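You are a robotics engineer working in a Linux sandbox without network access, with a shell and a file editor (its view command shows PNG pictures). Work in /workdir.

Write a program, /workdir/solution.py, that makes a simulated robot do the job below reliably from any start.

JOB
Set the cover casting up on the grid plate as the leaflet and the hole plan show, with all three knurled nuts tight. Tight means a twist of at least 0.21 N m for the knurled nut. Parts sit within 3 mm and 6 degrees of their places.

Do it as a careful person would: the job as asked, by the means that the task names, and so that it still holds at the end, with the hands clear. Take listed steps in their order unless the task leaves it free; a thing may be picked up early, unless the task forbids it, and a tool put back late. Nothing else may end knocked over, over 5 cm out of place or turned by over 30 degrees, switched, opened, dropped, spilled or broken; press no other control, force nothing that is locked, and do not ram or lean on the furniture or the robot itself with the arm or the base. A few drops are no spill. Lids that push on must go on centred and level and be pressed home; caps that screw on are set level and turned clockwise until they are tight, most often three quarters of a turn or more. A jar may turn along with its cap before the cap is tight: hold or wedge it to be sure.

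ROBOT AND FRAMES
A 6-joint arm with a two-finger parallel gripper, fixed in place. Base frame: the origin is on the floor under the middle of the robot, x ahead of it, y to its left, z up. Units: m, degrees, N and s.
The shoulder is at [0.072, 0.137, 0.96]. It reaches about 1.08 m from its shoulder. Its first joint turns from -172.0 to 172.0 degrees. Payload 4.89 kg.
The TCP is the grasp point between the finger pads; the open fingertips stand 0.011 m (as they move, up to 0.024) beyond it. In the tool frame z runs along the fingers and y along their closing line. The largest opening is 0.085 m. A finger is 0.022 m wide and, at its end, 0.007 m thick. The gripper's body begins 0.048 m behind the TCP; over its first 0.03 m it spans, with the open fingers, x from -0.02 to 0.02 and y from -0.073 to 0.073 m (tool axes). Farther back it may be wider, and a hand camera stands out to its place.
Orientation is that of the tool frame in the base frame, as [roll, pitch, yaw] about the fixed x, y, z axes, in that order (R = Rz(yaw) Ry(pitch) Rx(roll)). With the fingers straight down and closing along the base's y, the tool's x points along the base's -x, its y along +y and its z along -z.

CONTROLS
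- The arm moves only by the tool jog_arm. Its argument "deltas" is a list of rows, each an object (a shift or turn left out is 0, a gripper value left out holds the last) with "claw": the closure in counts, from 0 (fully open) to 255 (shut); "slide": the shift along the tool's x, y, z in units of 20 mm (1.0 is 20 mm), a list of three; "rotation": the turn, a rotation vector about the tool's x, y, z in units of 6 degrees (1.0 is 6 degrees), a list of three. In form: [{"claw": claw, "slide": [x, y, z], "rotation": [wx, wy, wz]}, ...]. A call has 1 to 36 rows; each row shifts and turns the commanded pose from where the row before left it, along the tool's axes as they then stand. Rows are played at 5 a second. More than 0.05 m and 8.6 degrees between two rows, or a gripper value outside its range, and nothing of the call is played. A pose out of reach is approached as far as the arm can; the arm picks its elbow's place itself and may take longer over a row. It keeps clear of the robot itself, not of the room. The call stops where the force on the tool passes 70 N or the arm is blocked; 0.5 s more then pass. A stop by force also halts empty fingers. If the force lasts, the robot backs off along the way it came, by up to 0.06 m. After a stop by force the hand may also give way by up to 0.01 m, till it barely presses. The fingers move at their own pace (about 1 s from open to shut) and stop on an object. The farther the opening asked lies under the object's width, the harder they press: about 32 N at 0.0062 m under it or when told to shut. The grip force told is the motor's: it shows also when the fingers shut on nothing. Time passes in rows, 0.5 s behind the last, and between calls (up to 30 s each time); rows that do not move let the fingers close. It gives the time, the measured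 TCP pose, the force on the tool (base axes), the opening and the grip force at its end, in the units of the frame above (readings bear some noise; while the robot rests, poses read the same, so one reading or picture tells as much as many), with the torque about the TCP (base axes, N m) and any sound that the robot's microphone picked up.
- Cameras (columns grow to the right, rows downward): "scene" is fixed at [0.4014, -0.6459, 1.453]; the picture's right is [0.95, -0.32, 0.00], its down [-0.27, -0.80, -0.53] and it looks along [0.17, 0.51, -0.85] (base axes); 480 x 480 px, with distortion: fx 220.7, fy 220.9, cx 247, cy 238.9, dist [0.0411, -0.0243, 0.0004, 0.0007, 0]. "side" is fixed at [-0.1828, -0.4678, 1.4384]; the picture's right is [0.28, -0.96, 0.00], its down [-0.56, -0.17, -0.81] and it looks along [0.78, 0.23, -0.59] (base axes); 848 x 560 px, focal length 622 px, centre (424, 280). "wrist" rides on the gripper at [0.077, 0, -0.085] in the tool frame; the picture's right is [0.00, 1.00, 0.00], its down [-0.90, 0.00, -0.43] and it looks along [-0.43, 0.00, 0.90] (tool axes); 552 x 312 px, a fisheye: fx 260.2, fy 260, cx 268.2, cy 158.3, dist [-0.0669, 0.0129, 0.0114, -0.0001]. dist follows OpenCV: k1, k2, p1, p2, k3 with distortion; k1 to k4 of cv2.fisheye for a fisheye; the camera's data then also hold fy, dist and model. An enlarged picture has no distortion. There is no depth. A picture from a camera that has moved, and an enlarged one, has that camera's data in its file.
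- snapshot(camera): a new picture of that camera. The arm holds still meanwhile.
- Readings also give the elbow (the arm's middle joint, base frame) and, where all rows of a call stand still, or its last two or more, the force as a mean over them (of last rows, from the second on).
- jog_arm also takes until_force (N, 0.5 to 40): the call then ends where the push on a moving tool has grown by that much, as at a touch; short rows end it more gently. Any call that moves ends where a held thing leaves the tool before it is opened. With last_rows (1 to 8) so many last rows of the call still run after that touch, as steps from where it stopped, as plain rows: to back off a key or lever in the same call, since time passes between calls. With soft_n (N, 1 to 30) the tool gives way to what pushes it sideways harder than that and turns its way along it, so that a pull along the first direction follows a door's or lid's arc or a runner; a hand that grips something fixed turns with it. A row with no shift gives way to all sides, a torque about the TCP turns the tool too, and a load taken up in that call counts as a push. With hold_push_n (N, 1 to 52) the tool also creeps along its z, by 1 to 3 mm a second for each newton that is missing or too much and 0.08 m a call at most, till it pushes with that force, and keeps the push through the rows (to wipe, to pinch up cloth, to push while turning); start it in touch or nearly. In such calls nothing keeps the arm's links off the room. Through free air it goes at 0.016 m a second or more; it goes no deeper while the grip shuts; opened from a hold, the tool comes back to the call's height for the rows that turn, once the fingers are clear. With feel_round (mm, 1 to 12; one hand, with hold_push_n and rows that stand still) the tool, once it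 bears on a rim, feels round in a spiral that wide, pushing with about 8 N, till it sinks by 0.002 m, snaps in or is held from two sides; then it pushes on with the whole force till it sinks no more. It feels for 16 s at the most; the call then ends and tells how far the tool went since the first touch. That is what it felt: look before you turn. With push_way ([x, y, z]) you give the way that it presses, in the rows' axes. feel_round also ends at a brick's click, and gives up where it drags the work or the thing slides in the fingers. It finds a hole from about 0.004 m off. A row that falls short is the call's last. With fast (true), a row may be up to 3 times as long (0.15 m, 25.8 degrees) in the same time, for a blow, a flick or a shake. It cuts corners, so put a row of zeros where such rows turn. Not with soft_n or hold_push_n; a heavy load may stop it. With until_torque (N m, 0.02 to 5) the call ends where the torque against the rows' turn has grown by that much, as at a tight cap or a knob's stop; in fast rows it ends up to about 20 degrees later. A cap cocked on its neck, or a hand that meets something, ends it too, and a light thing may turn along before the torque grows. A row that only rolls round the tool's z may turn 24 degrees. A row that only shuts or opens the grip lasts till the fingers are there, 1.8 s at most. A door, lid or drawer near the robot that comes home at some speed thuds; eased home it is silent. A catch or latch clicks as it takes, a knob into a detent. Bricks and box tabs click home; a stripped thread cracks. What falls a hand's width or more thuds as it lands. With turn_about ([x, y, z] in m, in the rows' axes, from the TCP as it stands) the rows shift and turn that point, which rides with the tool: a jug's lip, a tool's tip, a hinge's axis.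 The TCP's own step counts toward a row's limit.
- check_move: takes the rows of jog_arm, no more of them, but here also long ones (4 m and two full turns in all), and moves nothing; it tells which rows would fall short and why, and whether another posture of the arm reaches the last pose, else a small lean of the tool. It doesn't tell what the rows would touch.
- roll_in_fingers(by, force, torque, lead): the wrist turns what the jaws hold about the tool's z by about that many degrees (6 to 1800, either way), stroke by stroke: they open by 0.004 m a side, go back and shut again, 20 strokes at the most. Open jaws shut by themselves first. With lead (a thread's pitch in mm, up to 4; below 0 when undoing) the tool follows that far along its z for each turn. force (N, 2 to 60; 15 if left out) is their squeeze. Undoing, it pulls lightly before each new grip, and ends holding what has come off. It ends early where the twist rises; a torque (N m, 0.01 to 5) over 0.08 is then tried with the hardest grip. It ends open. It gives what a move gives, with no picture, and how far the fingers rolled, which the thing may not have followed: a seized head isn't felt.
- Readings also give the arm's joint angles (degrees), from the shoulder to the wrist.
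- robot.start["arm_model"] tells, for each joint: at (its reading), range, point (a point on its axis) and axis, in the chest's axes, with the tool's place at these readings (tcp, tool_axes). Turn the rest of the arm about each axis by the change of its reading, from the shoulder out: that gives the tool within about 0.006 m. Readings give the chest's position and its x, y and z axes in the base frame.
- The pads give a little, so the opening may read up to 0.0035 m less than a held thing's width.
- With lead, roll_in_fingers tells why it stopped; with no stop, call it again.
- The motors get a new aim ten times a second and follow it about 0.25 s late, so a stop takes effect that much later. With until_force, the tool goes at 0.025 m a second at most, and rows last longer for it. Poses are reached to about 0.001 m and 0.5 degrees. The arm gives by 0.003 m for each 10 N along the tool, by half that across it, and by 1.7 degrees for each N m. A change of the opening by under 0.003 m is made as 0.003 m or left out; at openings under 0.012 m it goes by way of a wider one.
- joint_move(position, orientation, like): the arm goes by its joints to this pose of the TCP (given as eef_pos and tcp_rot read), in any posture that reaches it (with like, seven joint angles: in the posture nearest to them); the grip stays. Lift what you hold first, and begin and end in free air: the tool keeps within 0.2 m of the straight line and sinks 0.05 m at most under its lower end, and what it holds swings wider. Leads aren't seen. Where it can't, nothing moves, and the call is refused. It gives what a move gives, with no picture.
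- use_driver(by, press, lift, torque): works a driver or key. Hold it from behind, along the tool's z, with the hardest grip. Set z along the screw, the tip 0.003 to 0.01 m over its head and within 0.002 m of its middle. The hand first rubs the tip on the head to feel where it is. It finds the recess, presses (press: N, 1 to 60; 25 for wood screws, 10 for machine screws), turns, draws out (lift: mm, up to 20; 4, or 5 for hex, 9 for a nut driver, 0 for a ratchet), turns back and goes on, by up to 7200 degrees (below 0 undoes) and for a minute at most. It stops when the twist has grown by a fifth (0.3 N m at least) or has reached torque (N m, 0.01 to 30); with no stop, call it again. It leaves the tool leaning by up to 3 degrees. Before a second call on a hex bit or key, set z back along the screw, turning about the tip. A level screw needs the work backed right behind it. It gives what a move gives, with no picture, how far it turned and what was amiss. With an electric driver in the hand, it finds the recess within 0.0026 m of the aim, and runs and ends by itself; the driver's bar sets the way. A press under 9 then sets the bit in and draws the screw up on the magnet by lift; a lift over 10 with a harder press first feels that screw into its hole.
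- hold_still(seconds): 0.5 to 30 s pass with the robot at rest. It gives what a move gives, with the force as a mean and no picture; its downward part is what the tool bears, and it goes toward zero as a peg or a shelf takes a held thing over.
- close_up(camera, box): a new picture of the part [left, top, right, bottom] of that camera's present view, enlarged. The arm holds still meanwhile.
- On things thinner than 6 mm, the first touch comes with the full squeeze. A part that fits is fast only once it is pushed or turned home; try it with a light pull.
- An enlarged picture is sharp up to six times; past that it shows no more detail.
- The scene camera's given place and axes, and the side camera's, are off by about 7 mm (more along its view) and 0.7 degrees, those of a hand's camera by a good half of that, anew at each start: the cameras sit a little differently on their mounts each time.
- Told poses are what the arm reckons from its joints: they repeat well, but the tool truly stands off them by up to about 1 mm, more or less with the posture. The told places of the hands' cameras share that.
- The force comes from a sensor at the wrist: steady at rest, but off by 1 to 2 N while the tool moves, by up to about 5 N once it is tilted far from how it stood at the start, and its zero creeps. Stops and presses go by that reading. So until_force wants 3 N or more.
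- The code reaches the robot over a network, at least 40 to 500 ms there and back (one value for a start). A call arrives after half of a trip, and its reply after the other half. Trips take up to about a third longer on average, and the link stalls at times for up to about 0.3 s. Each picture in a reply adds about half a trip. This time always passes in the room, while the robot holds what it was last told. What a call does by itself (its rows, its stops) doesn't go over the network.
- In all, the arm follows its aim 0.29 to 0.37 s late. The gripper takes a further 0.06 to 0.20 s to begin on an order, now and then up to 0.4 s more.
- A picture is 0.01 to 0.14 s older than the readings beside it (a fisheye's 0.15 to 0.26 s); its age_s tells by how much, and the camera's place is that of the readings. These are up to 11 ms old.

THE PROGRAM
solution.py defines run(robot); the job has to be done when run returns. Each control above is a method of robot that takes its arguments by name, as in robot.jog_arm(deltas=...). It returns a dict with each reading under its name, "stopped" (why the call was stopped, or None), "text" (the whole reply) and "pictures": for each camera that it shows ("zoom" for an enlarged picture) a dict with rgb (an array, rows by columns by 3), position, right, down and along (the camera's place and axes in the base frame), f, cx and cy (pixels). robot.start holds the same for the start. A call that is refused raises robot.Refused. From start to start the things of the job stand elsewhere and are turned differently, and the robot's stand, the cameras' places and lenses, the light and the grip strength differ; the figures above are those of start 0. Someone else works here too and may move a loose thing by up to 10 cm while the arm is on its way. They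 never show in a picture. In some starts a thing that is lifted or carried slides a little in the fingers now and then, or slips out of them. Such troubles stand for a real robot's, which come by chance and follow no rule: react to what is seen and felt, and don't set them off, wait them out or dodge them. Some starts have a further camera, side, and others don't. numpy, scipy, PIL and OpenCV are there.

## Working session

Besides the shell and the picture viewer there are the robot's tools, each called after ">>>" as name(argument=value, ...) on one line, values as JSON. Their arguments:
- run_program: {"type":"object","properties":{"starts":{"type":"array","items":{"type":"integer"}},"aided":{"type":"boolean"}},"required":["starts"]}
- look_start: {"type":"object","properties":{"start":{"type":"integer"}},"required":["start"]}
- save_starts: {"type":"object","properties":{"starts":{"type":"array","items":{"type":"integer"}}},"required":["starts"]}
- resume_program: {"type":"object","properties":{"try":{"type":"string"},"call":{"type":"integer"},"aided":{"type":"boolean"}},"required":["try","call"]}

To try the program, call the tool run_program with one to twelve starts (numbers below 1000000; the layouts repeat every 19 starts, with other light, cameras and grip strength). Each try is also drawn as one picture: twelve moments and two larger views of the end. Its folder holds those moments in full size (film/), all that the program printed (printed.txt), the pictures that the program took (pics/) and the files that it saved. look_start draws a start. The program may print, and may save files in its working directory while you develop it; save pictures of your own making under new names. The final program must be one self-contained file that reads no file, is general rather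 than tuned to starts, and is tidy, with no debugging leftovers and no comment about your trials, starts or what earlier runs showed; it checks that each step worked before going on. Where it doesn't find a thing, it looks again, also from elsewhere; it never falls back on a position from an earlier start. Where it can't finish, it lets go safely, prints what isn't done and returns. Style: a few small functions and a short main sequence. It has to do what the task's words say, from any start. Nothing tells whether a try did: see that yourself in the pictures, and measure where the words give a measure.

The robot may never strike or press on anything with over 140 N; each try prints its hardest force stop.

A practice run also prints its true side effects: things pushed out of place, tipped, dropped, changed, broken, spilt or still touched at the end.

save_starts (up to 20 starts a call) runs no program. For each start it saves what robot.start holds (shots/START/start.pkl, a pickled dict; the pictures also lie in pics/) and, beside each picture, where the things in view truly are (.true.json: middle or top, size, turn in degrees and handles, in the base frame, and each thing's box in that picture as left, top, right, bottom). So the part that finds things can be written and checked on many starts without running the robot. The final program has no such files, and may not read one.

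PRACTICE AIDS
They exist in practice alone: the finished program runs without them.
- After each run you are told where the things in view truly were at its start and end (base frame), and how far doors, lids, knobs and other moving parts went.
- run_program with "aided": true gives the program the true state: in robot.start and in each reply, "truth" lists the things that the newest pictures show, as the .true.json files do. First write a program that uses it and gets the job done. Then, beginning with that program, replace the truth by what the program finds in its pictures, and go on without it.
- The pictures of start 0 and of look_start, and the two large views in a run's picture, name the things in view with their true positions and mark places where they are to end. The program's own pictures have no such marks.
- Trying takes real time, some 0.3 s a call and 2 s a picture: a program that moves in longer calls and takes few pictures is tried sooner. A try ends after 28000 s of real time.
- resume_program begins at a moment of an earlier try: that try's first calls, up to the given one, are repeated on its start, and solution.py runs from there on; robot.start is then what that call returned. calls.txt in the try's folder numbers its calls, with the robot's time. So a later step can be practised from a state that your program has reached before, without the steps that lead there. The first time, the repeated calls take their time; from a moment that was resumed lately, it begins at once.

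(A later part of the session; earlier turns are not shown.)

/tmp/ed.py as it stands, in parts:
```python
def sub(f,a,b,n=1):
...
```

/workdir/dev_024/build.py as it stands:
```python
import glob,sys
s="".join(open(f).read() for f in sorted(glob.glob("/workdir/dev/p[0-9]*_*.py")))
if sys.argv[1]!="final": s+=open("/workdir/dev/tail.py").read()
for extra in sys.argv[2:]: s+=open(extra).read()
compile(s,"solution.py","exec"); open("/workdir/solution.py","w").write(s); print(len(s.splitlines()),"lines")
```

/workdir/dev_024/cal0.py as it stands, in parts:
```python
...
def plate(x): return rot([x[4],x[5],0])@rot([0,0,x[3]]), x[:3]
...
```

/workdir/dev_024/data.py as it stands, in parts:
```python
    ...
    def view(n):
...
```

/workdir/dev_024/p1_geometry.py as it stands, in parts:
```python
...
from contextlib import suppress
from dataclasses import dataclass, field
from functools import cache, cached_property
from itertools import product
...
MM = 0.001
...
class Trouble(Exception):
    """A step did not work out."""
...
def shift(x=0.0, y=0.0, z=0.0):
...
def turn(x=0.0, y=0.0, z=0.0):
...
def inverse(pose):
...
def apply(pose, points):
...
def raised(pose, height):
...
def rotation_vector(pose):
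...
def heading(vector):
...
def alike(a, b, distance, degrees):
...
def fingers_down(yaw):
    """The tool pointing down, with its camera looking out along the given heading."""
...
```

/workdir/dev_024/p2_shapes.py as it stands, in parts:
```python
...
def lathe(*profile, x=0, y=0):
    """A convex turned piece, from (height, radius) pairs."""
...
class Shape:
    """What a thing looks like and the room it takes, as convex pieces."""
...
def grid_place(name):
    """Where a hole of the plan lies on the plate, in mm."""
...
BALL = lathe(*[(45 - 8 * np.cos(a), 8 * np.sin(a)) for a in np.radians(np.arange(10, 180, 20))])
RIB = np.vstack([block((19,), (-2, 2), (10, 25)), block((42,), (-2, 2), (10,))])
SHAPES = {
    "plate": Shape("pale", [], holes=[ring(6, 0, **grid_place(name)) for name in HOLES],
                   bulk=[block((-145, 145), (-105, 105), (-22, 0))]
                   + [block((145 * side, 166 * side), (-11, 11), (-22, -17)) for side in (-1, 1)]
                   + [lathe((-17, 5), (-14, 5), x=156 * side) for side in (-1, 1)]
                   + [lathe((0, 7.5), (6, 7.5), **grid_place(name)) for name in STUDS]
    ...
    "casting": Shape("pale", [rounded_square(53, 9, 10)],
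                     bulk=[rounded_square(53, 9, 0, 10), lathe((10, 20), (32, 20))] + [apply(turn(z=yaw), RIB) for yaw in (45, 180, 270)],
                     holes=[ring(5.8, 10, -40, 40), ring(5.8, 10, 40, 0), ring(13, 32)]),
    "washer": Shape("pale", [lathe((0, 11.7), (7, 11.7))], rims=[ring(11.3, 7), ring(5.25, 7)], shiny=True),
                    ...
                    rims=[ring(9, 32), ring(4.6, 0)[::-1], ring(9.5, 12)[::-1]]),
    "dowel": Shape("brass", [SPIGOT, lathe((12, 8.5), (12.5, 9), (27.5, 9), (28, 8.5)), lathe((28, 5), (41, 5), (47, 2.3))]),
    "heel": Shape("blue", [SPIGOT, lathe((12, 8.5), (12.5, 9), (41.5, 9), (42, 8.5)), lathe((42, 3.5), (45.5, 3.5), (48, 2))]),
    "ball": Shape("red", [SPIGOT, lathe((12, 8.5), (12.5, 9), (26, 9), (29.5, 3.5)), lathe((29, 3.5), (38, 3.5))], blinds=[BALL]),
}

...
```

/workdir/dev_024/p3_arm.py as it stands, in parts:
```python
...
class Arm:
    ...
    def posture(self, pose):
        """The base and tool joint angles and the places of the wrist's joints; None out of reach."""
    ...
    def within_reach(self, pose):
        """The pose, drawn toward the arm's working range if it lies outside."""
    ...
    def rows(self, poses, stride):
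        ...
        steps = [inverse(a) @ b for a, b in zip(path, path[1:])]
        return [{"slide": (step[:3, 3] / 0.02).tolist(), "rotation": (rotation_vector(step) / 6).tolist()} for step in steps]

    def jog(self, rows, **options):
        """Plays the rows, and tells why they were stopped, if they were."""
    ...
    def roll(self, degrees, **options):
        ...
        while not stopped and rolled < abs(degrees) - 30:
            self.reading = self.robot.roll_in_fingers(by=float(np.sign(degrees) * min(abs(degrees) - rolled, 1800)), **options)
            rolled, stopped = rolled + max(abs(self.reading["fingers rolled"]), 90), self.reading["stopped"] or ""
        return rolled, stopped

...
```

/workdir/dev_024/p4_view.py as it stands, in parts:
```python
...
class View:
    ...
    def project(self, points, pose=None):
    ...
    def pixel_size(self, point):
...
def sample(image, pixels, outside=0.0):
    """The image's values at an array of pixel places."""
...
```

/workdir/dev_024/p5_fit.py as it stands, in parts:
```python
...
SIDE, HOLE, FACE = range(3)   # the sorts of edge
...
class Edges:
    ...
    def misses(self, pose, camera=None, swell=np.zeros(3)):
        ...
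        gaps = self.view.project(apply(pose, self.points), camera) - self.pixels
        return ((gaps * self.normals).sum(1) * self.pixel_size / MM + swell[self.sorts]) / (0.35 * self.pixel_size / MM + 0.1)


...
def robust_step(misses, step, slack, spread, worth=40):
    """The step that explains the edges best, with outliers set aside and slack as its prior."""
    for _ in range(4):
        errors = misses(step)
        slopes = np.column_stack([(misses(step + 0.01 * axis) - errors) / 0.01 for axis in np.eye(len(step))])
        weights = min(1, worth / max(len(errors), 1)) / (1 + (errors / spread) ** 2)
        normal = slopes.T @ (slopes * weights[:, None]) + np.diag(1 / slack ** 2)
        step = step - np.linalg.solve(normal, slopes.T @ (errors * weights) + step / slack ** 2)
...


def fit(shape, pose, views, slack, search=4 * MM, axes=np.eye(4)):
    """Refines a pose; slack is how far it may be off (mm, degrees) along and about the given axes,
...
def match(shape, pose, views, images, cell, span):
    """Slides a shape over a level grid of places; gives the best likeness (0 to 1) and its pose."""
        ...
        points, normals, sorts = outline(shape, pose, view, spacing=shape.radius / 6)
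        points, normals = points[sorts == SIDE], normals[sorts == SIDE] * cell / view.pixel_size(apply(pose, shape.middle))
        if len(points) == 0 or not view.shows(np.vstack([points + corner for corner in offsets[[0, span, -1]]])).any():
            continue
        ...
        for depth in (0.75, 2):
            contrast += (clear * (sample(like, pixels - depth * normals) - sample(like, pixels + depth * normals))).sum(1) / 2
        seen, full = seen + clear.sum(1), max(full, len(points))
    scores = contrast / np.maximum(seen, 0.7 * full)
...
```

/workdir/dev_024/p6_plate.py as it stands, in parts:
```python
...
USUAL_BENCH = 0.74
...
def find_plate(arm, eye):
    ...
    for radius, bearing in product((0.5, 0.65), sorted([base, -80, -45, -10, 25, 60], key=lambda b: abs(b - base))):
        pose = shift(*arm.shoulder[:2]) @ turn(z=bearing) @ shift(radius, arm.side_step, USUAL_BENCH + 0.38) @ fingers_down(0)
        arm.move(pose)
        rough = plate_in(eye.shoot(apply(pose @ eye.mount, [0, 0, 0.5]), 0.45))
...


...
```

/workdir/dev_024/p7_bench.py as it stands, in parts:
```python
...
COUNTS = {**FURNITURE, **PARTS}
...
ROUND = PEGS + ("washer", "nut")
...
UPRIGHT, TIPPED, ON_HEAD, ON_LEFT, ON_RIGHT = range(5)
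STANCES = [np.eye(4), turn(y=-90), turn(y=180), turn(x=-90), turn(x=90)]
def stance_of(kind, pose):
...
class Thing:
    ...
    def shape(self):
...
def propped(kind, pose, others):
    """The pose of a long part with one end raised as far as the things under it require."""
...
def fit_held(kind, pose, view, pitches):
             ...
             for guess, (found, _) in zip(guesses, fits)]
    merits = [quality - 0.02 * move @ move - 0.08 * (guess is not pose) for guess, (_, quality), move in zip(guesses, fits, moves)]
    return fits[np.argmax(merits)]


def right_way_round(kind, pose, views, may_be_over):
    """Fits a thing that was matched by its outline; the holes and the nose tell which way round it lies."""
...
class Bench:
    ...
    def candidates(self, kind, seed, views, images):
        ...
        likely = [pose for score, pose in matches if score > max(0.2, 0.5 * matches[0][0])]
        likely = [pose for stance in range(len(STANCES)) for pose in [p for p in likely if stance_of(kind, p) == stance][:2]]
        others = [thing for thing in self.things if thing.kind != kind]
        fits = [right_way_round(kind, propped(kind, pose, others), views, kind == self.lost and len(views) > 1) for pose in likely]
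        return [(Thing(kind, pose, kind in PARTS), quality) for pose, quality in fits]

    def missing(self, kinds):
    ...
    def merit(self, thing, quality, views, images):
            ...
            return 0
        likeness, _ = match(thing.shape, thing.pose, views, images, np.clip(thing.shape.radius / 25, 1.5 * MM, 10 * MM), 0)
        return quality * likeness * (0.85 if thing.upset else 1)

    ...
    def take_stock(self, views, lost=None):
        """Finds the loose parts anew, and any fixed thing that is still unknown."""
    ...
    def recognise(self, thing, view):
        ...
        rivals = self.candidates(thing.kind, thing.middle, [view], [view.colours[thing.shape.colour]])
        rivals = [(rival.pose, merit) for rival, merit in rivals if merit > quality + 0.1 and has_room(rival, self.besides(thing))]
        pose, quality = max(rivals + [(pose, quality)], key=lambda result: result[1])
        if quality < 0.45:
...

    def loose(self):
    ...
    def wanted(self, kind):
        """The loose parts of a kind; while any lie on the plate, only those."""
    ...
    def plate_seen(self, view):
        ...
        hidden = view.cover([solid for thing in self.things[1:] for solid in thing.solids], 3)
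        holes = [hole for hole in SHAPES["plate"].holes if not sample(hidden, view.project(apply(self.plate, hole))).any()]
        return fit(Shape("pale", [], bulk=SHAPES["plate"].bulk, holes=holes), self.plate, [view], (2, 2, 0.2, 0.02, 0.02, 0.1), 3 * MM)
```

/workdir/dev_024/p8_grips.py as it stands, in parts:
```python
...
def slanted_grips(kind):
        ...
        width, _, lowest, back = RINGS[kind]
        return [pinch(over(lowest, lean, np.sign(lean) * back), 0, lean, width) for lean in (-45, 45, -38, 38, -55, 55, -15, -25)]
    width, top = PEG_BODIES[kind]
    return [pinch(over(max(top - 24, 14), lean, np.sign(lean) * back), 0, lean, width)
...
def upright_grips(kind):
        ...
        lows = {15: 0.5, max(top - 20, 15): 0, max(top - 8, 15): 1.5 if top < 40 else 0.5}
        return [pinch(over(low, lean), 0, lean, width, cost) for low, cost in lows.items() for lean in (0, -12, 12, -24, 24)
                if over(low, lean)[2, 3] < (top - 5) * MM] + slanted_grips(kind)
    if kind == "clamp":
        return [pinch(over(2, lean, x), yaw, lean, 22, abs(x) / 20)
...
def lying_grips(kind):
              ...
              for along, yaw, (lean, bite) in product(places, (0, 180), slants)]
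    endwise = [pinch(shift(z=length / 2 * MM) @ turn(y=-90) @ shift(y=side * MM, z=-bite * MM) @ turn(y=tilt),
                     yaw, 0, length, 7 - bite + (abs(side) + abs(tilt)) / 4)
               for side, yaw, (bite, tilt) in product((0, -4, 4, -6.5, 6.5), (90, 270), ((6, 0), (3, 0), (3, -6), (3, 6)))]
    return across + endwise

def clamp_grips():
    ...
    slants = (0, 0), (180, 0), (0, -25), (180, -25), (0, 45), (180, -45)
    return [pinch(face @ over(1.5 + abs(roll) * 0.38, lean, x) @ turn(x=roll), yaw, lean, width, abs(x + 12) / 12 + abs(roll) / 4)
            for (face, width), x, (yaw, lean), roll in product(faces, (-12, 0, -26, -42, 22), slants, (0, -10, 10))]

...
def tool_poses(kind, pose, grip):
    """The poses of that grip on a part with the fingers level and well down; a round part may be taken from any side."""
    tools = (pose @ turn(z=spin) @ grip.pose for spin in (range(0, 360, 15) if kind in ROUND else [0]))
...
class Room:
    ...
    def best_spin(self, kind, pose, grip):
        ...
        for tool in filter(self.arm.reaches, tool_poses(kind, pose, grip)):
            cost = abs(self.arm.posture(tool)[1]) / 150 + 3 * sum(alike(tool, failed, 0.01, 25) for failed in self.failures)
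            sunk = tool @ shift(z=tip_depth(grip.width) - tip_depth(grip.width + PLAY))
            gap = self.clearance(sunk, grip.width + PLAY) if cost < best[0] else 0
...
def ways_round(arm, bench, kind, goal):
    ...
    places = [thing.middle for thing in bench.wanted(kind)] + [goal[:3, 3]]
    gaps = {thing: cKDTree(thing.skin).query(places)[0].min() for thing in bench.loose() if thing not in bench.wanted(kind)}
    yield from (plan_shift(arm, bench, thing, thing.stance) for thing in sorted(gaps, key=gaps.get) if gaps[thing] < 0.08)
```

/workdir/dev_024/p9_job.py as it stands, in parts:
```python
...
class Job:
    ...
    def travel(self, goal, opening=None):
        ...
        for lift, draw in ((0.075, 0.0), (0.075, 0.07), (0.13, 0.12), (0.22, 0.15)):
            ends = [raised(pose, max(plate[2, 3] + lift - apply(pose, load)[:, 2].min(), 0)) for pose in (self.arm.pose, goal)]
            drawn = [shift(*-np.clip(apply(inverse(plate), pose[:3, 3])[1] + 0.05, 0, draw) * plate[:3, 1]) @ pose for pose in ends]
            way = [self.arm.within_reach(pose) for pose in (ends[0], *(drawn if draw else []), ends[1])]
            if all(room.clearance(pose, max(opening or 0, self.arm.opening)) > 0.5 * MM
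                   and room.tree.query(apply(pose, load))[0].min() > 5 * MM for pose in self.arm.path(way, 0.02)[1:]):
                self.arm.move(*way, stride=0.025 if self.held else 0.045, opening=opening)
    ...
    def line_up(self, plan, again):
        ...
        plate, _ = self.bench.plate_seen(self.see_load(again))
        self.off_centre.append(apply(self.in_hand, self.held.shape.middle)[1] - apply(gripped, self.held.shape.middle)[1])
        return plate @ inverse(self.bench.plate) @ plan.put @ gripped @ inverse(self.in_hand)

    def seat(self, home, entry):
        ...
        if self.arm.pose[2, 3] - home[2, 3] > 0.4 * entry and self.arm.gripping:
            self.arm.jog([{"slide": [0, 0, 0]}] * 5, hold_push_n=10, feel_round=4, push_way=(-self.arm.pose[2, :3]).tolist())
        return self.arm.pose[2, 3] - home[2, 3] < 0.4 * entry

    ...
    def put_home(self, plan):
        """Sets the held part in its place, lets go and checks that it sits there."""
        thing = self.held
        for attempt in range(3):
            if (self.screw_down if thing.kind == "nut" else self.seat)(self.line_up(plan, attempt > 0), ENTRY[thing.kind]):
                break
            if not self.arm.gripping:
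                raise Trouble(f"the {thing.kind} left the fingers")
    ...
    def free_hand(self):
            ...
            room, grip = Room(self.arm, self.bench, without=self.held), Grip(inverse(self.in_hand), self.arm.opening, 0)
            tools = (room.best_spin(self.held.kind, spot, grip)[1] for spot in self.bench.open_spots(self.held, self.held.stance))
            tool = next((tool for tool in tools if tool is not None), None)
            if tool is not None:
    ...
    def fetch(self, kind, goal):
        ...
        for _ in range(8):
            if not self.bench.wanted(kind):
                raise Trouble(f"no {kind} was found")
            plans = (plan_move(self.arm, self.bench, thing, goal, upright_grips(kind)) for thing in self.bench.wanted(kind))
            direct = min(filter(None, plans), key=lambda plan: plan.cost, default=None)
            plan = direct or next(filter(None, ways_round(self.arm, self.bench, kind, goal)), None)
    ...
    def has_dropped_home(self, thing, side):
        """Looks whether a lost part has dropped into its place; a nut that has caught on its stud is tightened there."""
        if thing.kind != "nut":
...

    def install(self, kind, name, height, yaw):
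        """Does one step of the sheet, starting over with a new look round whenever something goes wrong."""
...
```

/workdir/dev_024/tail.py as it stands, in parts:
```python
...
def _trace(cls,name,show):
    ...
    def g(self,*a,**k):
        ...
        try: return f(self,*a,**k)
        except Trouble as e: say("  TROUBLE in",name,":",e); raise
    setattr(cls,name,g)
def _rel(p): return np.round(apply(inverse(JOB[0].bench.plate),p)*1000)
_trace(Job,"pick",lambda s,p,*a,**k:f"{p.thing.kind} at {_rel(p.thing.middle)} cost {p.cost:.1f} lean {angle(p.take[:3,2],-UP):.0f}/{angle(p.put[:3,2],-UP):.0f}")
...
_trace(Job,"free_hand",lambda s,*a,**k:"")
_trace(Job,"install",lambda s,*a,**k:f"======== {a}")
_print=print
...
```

View /workdir/start0/pics/000_side.png

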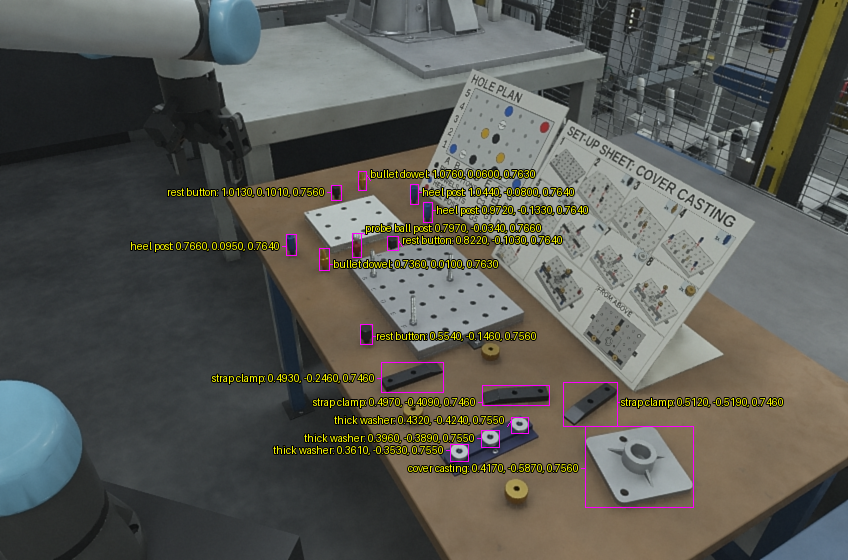

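```bash
cd /workdir/dev; cat > /tmp/w.py <<'EOF'
exec(open("/tmp/ed.py").read())
sub("p2_shapes.py","""lathe((10, 20), (32, 20))] + [apply(turn(z=yaw), RIB) for yaw in (45, 180, 270)],""",
"""lathe((10, 20), (32, 20))]
                     + [apply(turn(z=yaw), RIB) for yaw in (45, 180, 270)],""")
sub("p2_shapes.py","""(27.5, 9), (28, 8.5)), lathe((28, 5)""","""(27.5, 9), (28, 8.5)),
                             lathe((28, 5)""")
sub("p2_shapes.py","""(41.5, 9), (42, 8.5)), lathe((42, 3.5)""","""(41.5, 9), (42, 8.5)),
                           lathe((42, 3.5)""")
sub("p2_shapes.py","""lathe((29, 3.5), (38, 3.5))], blinds=[BALL]),""","""lathe((29, 3.5), (38, 3.5))],
                  blinds=[BALL]),""")
sub("p3_arm.py","""(rotation_vector(step) / 6).tolist()} for step in steps]""","""(rotation_vector(step) / 6).tolist()}
                for step in steps]""")
sub("p3_arm.py","""            self.reading = self.robot.roll_in_fingers(by=float(np.sign(degrees) * min(abs(degrees) - rolled, 1800)), **options)
""","""            by = float(np.sign(degrees) * min(abs(degrees) - rolled, 1800))
            self.reading = self.robot.roll_in_fingers(by=by, **options)
""")
sub("p5_fit.py","""        return ((gaps * self.normals).sum(1) * self.pixel_size / MM + swell[self.sorts]) / (0.35 * self.pixel_size / MM + 0.1)
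""","""        noise = 0.35 * self.pixel_size / MM + 0.1
        return ((gaps * self.normals).sum(1) * self.pixel_size / MM + swell[self.sorts]) / noise
""")
sub("p5_fit.py","""        points, normals = points[sorts == SIDE], normals[sorts == SIDE] * cell / view.pixel_size(apply(pose, shape.middle))
""","""        points = points[sorts == SIDE]
        normals = normals[sorts == SIDE] * cell / view.pixel_size(apply(pose, shape.middle))
""")
sub("p5_fit.py","""            contrast += (clear * (sample(like, pixels - depth * normals) - sample(like, pixels + depth * normals))).sum(1) / 2
""","""            inside, outside = sample(like, pixels - depth * normals), sample(like, pixels + depth * normals)
            contrast += (clear * (inside - outside)).sum(1) / 2
""")
sub("p6_plate.py","""        pose = shift(*arm.shoulder[:2]) @ turn(z=bearing) @ shift(radius, arm.side_step, USUAL_BENCH + 0.38) @ fingers_down(0)
""","""        outward = shift(*arm.shoulder[:2]) @ turn(z=bearing)
        pose = outward @ shift(radius, arm.side_step, USUAL_BENCH + 0.38) @ fingers_down(0)
""")
sub("p7_bench.py","""(guess is not pose) for guess, (_, quality), move in zip""","""(guess is not pose)
              for guess, (_, quality), move in zip""")
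sub("p7_bench.py","""        likely = [pose for stance in range(len(STANCES)) for pose in [p for p in likely if stance_of(kind, p) == stance][:2]]
        others = [thing for thing in self.things if thing.kind != kind]
        fits = [right_way_round(kind, propped(kind, pose, others), views, kind == self.lost and len(views) > 1) for pose in likely]
""","""        by_stance = [[pose for pose in likely if stance_of(kind, pose) == stance] for stance in range(len(STANCES))]
        others = [thing for thing in self.things if thing.kind != kind]
        fits = [right_way_round(kind, propped(kind, pose, others), views, kind == self.lost and len(views) > 1)
                for poses in by_stance for pose in poses[:2]]
""")
sub("p7_bench.py","""        likeness, _ = match(thing.shape, thing.pose, views, images, np.clip(thing.shape.radius / 25, 1.5 * MM, 10 * MM), 0)
""","""        cell = np.clip(thing.shape.radius / 25, 1.5 * MM, 10 * MM)
        likeness, _ = match(thing.shape, thing.pose, views, images, cell, 0)
""")
sub("p7_bench.py","""for rival, merit in rivals if merit > quality + 0.1""","""for rival, merit in rivals
                  if merit > quality + 0.1""")
sub("p7_bench.py","""        for _ in range(4):
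            best = worth.argmax()
            if room[best] > thing.shape.radius + 0.005:
                for yaw in [0] if thing.kind in ROUND and stance != TIPPED else (90, 270, 60, 120, 240, 300, 180, 0, 30, 150, 210, 330):
""","""        yaws = (90, 270, 60, 120, 240, 300, 180, 0, 30, 150, 210, 330)
        for _ in range(4):
            best = worth.argmax()
            if room[best] > thing.shape.radius + 0.005:
                for yaw in [0] if thing.kind in ROUND and stance != TIPPED else yaws:
""")
sub("p7_bench.py","""        holes = [hole for hole in SHAPES["plate"].holes if not sample(hidden, view.project(apply(self.plate, hole))).any()]
        return fit(Shape("pale", [], bulk=SHAPES["plate"].bulk, holes=holes), self.plate, [view], (2, 2, 0.2, 0.02, 0.02, 0.1), 3 * MM)
""","""        whole = SHAPES["plate"]
        holes = [hole for hole in whole.holes if not sample(hidden, view.project(apply(self.plate, hole))).any()]
        return fit(replace(whole, holes=holes), self.plate, [view], (2, 2, 0.2, 0.02, 0.02, 0.1), 3 * MM)
""")
sub("p1_geometry.py","import dataclass, field","import dataclass, field, replace")
sub("p8_grips.py","""0, lean, width) for lean in (-45, 45, -38, 38, -55, 55, -15, -25)]""","""0, lean, width)
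                for lean in (-45, 45, -38, 38, -55, 55, -15, -25)]""")
sub("p8_grips.py","""0, lean, width, cost) for low, cost in lows.items() for lean in (0, -12, 12, -24, 24)
""","""0, lean, width, cost)
                for low, cost in lows.items() for lean in (0, -12, 12, -24, 24)
""")
sub("p8_grips.py","""    endwise = [pinch(shift(z=length / 2 * MM) @ turn(y=-90) @ shift(y=side * MM, z=-bite * MM) @ turn(y=tilt),
                     yaw, 0, length, 7 - bite + (abs(side) + abs(tilt)) / 4)
               for side, yaw, (bite, tilt) in product((0, -4, 4, -6.5, 6.5), (90, 270), ((6, 0), (3, 0), (3, -6), (3, 6)))]
""","""    bites = (6, 0), (3, 0), (3, -6), (3, 6)
    endwise = [pinch(shift(z=length / 2 * MM) @ turn(y=-90) @ shift(y=side * MM, z=-bite * MM) @ turn(y=tilt),
                     yaw, 0, length, 7 - bite + (abs(side) + abs(tilt)) / 4)
               for side, yaw, (bite, tilt) in product((0, -4, 4, -6.5, 6.5), (90, 270), bites)]
""")
sub("p8_grips.py","""@ turn(x=roll), yaw, lean, width, abs(x + 12) / 12""","""@ turn(x=roll), yaw, lean, width,
                  abs(x + 12) / 12""")
sub("p8_grips.py","""The poses of that grip on a part with the fingers level and well down; a round part may be taken from any side.""",
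"""The poses of that grip on a part with the fingers level and well down; a round part is taken from any side.""")
sub("p8_grips.py","""            cost = abs(self.arm.posture(tool)[1]) / 150 + 3 * sum(alike(tool, failed, 0.01, 25) for failed in self.failures)
""","""            failures = sum(alike(tool, failed, 0.01, 25) for failed in self.failures)
            cost = abs(self.arm.posture(tool)[1]) / 150 + 3 * failures
""")
sub("p8_grips.py","""    gaps = {thing: cKDTree(thing.skin).query(places)[0].min() for thing in bench.loose() if thing not in bench.wanted(kind)}
    yield from (plan_shift(arm, bench, thing, thing.stance) for thing in sorted(gaps, key=gaps.get) if gaps[thing] < 0.08)
""","""    others = [thing for thing in bench.loose() if thing not in bench.wanted(kind)]
    gaps = {thing: cKDTree(thing.skin).query(places)[0].min() for thing in others}
    for neighbour in sorted(others, key=gaps.get):
        if gaps[neighbour] < 0.08:
            yield plan_shift(arm, bench, neighbour, neighbour.stance)
""")
sub("p9_job.py","""            ends = [raised(pose, max(plate[2, 3] + lift - apply(pose, load)[:, 2].min(), 0)) for pose in (self.arm.pose, goal)]
            drawn = [shift(*-np.clip(apply(inverse(plate), pose[:3, 3])[1] + 0.05, 0, draw) * plate[:3, 1]) @ pose for pose in ends]
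""","""            ends = [raised(pose, max(plate[2, 3] + lift - apply(pose, load)[:, 2].min(), 0))
                    for pose in (self.arm.pose, goal)]
            drawn = [shift(*-np.clip(apply(inverse(plate), pose[:3, 3])[1] + 0.05, 0, draw) * plate[:3, 1]) @ pose
                     for pose in ends]
""")
sub("p9_job.py","""        self.off_centre.append(apply(self.in_hand, self.held.shape.middle)[1] - apply(gripped, self.held.shape.middle)[1])
""","""        self.off_centre.append(apply(self.in_hand - gripped, self.held.shape.middle)[1])
""")
sub("p9_job.py","""            self.arm.jog([{"slide": [0, 0, 0]}] * 5, hold_push_n=10, feel_round=4, push_way=(-self.arm.pose[2, :3]).tolist())
""","""            down = (-self.arm.pose[2, :3]).tolist()
            self.arm.jog([{"slide": [0, 0, 0]}] * 5, hold_push_n=10, feel_round=4, push_way=down)
""")
sub("p9_job.py","""        thing = self.held
        for attempt in range(3):
            if (self.screw_down if thing.kind == "nut" else self.seat)(self.line_up(plan, attempt > 0), ENTRY[thing.kind]):
""","""        thing = self.held
        bring_home = self.screw_down if thing.kind == "nut" else self.seat
        for attempt in range(3):
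            if bring_home(self.line_up(plan, attempt > 0), ENTRY[thing.kind]):
""")
sub("p9_job.py","""            tools = (room.best_spin(self.held.kind, spot, grip)[1] for spot in self.bench.open_spots(self.held, self.held.stance))
""","""            spots = self.bench.open_spots(self.held, self.held.stance)
            tools = (room.best_spin(self.held.kind, spot, grip)[1] for spot in spots)
""")
sub("p9_job.py","""            if not self.bench.wanted(kind):
                raise Trouble(f"no {kind} was found")
            plans = (plan_move(self.arm, self.bench, thing, goal, upright_grips(kind)) for thing in self.bench.wanted(kind))
""","""            parts = self.bench.wanted(kind)
            if not parts:
                raise Trouble(f"no {kind} was found")
            plans = (plan_move(self.arm, self.bench, thing, goal, upright_grips(kind)) for thing in parts)
""")
sub("p9_job.py","""Looks whether a lost part has dropped into its place; a nut that has caught on its stud is tightened there.""",
"""Looks whether a lost part has dropped into its place; a nut caught on its stud is tightened there.""")
EOF
python3 /tmp/w.py; awk 'length>120 {print FILENAME": "FNR": "length}' p*.py; sed -n 26,48p p9_job.py; grep -n "Shape(" tail.py viz.py
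```

```text
        self.arm = Arm(robot)
        self.eye = Eye(self.arm)
        self.bench = None
        self.held = self.in_hand = None   # the thing in the fingers, and its pose in the tool's frame
        self.off_centre = []              # how far along the closing line the camera saw held things

    # ---- looking

    def get_bearings(self):
        """Finds the plate, the camera's true seat and everything on the bench."""
        plate, close = find_plate(self.arm, self.eye), []
        for yaw, lean in ((80, 0), (0, 20), (-80, 0)):
            attitude = fingers_down(heading(plate[:3, 1]) + yaw) @ turn(y=lean)
            self.arm.move(self.arm.within_reach(self.eye.aimed(plate[:3, 3], 0.26, attitude)))
            close.append(self.eye.shoot(plate[:3, 3], 0.13))
        set_white(self.eye, close[1], plate)
        self.bench = Bench(solve_mount(self.eye, plate, close), self.eye)
        wide = self.overview()
        self.bench = Bench(solve_mount(self.eye, self.bench.plate, close + wide[1:-1]), self.eye)
        self.bench.take_stock(wide)

    def overview(self, attempt=0):
        """Pictures of the whole bench from a row of places high above it; each attempt has its own row."""
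```

```bash
cd /workdir/dev; cat > /tmp/w.py <<'EOF'
exec(open("/tmp/ed.py").read())
sub("p1_geometry.py","import cache, cached_property","import cache, cached_property, partial")
sub("p9_job.py","def get_bearings(self):","def get_bearings(self, attempt):")
sub("p9_job.py","fingers_down(heading(plate[:3, 1]) + yaw) @ turn(y=lean)","fingers_down(heading(plate[:3, 1]) + yaw * 0.85 ** attempt) @ turn(y=lean)")
sub("p9_job.py","""        wide = self.overview()
""","""        wide = self.overview(attempt)
""")
sub("p9_job.py","""        self.bench.take_stock(wide)

    def overview(self, attempt=0):""","""        self.bench.take_stock(wide)
        for further in (1, 2):
            if self.bench.missing(COUNTS):
                wide += self.overview(attempt + further)
                self.bench.take_stock(wide)

    def overview(self, attempt):""")
s=open("/workdir/dev/p9_job.py").read()
s=s[:s.index("    def install(self")]+'''    def in_place(self, kind, name, height, yaw):
        """A part as it is to sit on the plate."""
        place = np.multiply([*grid_place(name).values(), height], MM)
        return Thing(kind, self.bench.plate @ shift(*place) @ turn(z=yaw))

    def install(self, placed, attempt):
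        """Does one step of the sheet; a further attempt begins with a free hand and a new look round."""
        if attempt:
            self.free_hand()
            if placed not in self.bench.things and self.has_dropped_home(placed, side=30 * (-1) ** attempt):
                self.bench.things.append(placed)
            self.bench.take_stock(self.overview(attempt), lost=placed.kind)
        if placed not in self.bench.things:
            self.put_home(self.fetch(placed.kind, placed.pose))


def persist(what, step):
    """Tries a step until it works, telling it the number of each attempt."""
    for attempt in range(ATTEMPTS):
        try:
            return step(attempt)
        except Exception as trouble:
            print(f"{what}: {trouble}")
    raise Trouble(f"{what} did not work out")


def run(robot):
    job, to_do = Job(robot), list(STEPS)
    try:
        persist("looking round", job.get_bearings)
        for step in STEPS:
            persist("{} at {}".format(*step), partial(job.install, job.in_place(*step)))
            to_do.remove(step)
        print("The casting is set up and its three nuts are tight.")
    except Trouble as trouble:
        print(f"Stopped: {trouble}. Not done:", ", ".join("{} at {}".format(*step) for step in to_do))
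    with suppress(Exception):
        job.free_hand()
        job.arm.move(job.arm.within_reach(raised(job.arm.pose, 0.12)))
'''
open("/workdir/dev/p9_job.py","w").write(s)
sub("tail.py",'''_trace(Job,"install",lambda s,*a,**k:f"======== {a}")''','''_trace(Job,"install",lambda s,p,a:f"======== {p.kind} {_rel(p.middle)} attempt {a}")
_trace(Job,"get_bearings",lambda s,a:f"======== attempt {a}")''')
sub("tail.py",'''        except Trouble as e: say("  TROUBLE in",name,":",e); raise
''','''        except Trouble as e: say("  TROUBLE in",name,":",e); raise
        except Exception: say("  Error in",name,":",traceback.format_exc()); raise
''')
EOF
python3 /tmp/w.py; awk 'length>120 {print FILENAME": "FNR": "length}' p*.py; python3 build.py dev; cat t_survey.py; cat data.py
```

```text
1582 lines
import sys,time,os
os.environ["OMP_NUM_THREADS"]="1"; os.environ["OPENBLAS_NUM_THREADS"]="1"
exec(open("/workdir/dev/data.py").read())
NAMES={"rest button":"button","bullet dowel":"dowel","heel post":"heel","probe ball post":"ball","cover casting":"casting","strap clamp":"clamp","thick washer":"washer"}
def one(a):
    run,s=a.split(":"); s=int(s); out=[]
    d,arm,eye,b,view=setup(s,run); views=[view(n) for n in stock_views(d,s,run)]; t0=time.time()
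    b.take_stock(views); plate=b.plate
    pickle.dump([(t.kind,t.pose,t.loose) for t in b.things],open(f"/tmp/bench{s}.pkl","wb"))
    out.append(f"start {s} {time.time()-t0:.0f}s n={len(b.things)}")
    tr=truth(s)
    for th in b.things[1:]:
        c=[(np.linalg.norm(np.array(t['centre'])-th.middle),t) for t in tr if NAMES.get(t['name'])==th.kind]
        e=min(c,key=lambda x:x[0]) if c else None
        bad=e is not None and (e[0]>0.0035 or abs(e[1]['tilt']-th.tilt)>20)
        if bad or (th.kind=="nut" and th.tilt): out.append(f"    {th.kind} {np.round(apply(inverse(plate),th.middle)*1000)} tilt {th.tilt} "+(f"{e[1]['tilt']} err {np.round((th.middle-e[1]['centre'])*1000,1)}" if e else ""))
    tile([draw(v,[(t.kind,t.pose) for t in b.things],1,False) for v in views],3,f"/workdir/v/s{s}.png")
    return "\n".join(out)
if __name__=="__main__":
    import multiprocessing as mp
    with mp.Pool(os.cpu_count()) as p:
        for r in p.imap(one,sys.argv[1:]): print(r)
import pickle, json, types, glob
for f in sorted(glob.glob("/workdir/dev/p[0-9]_*.py")):
    exec(compile(open(f).read(),f,"exec"))
Thing.tilt=property(lambda t:[0,90,180,90,90][t.stance])
STARTS=[0,1,2,3,5,8,13,15,18]
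def load(s,run="006"):
    d=pickle.load(open(f"/workdir/runs/{run}_start{s}/log.pkl","rb"))
    st=dict(d["start"]); st["pictures"]={"wrist":d["wrist"]}
    arm=Arm(types.SimpleNamespace(start=st)); eye=Eye(arm)
    return d,arm,eye
def truth(s): return json.load(open(f"/workdir/shots/{s%19}/pics/000_side.true.json"))["things"]
exec(open("/workdir/dev/viz.py").read())
def prepared(s):
    d,arm,eye=load(s)
    cal=[View(z,eye) for z in d['log'] if z['tag']=='cal']
    wide=[View(z,eye) for z in d['log'] if z['tag']=='wide']
    p=plate_fitted(cal[0]); p=solve_mount(eye,p,cal); p=solve_mount(eye,p,cal+wide[1:4]); set_white(eye,cal[0],p)
    eye.cal=cal
    return arm,eye,p,wide
def setup(s,run):
    d,arm,eye=load(s,run); eye.correction=d["correction"]; eye.balance=d["balance"]
    b=Bench(d["things"][0][1],eye)
    def view(n):
        _,z,w=next(p for p in d["pics"] if p[0]==n); v=View(z,eye); v.opening=w if w is not None else 0.085; v.n=n; return v
    return d,arm,eye,b,view
def stock_views(d,s,run,k=0):
    first=sorted(int(f[-7:-4]) for f in glob.glob(f"/workdir/runs/{run}_start{s}/stock*.jpg"))[k]
    ns=[p[0] for p in d["pics"] if p[0]>=first]; out=[ns[0]]
    for n in ns[1:]:
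        z=next(p[1] for p in d["pics"] if p[0]==n)
        if z["position"][2]<1.05: break
        out.append(n)
    return out
```

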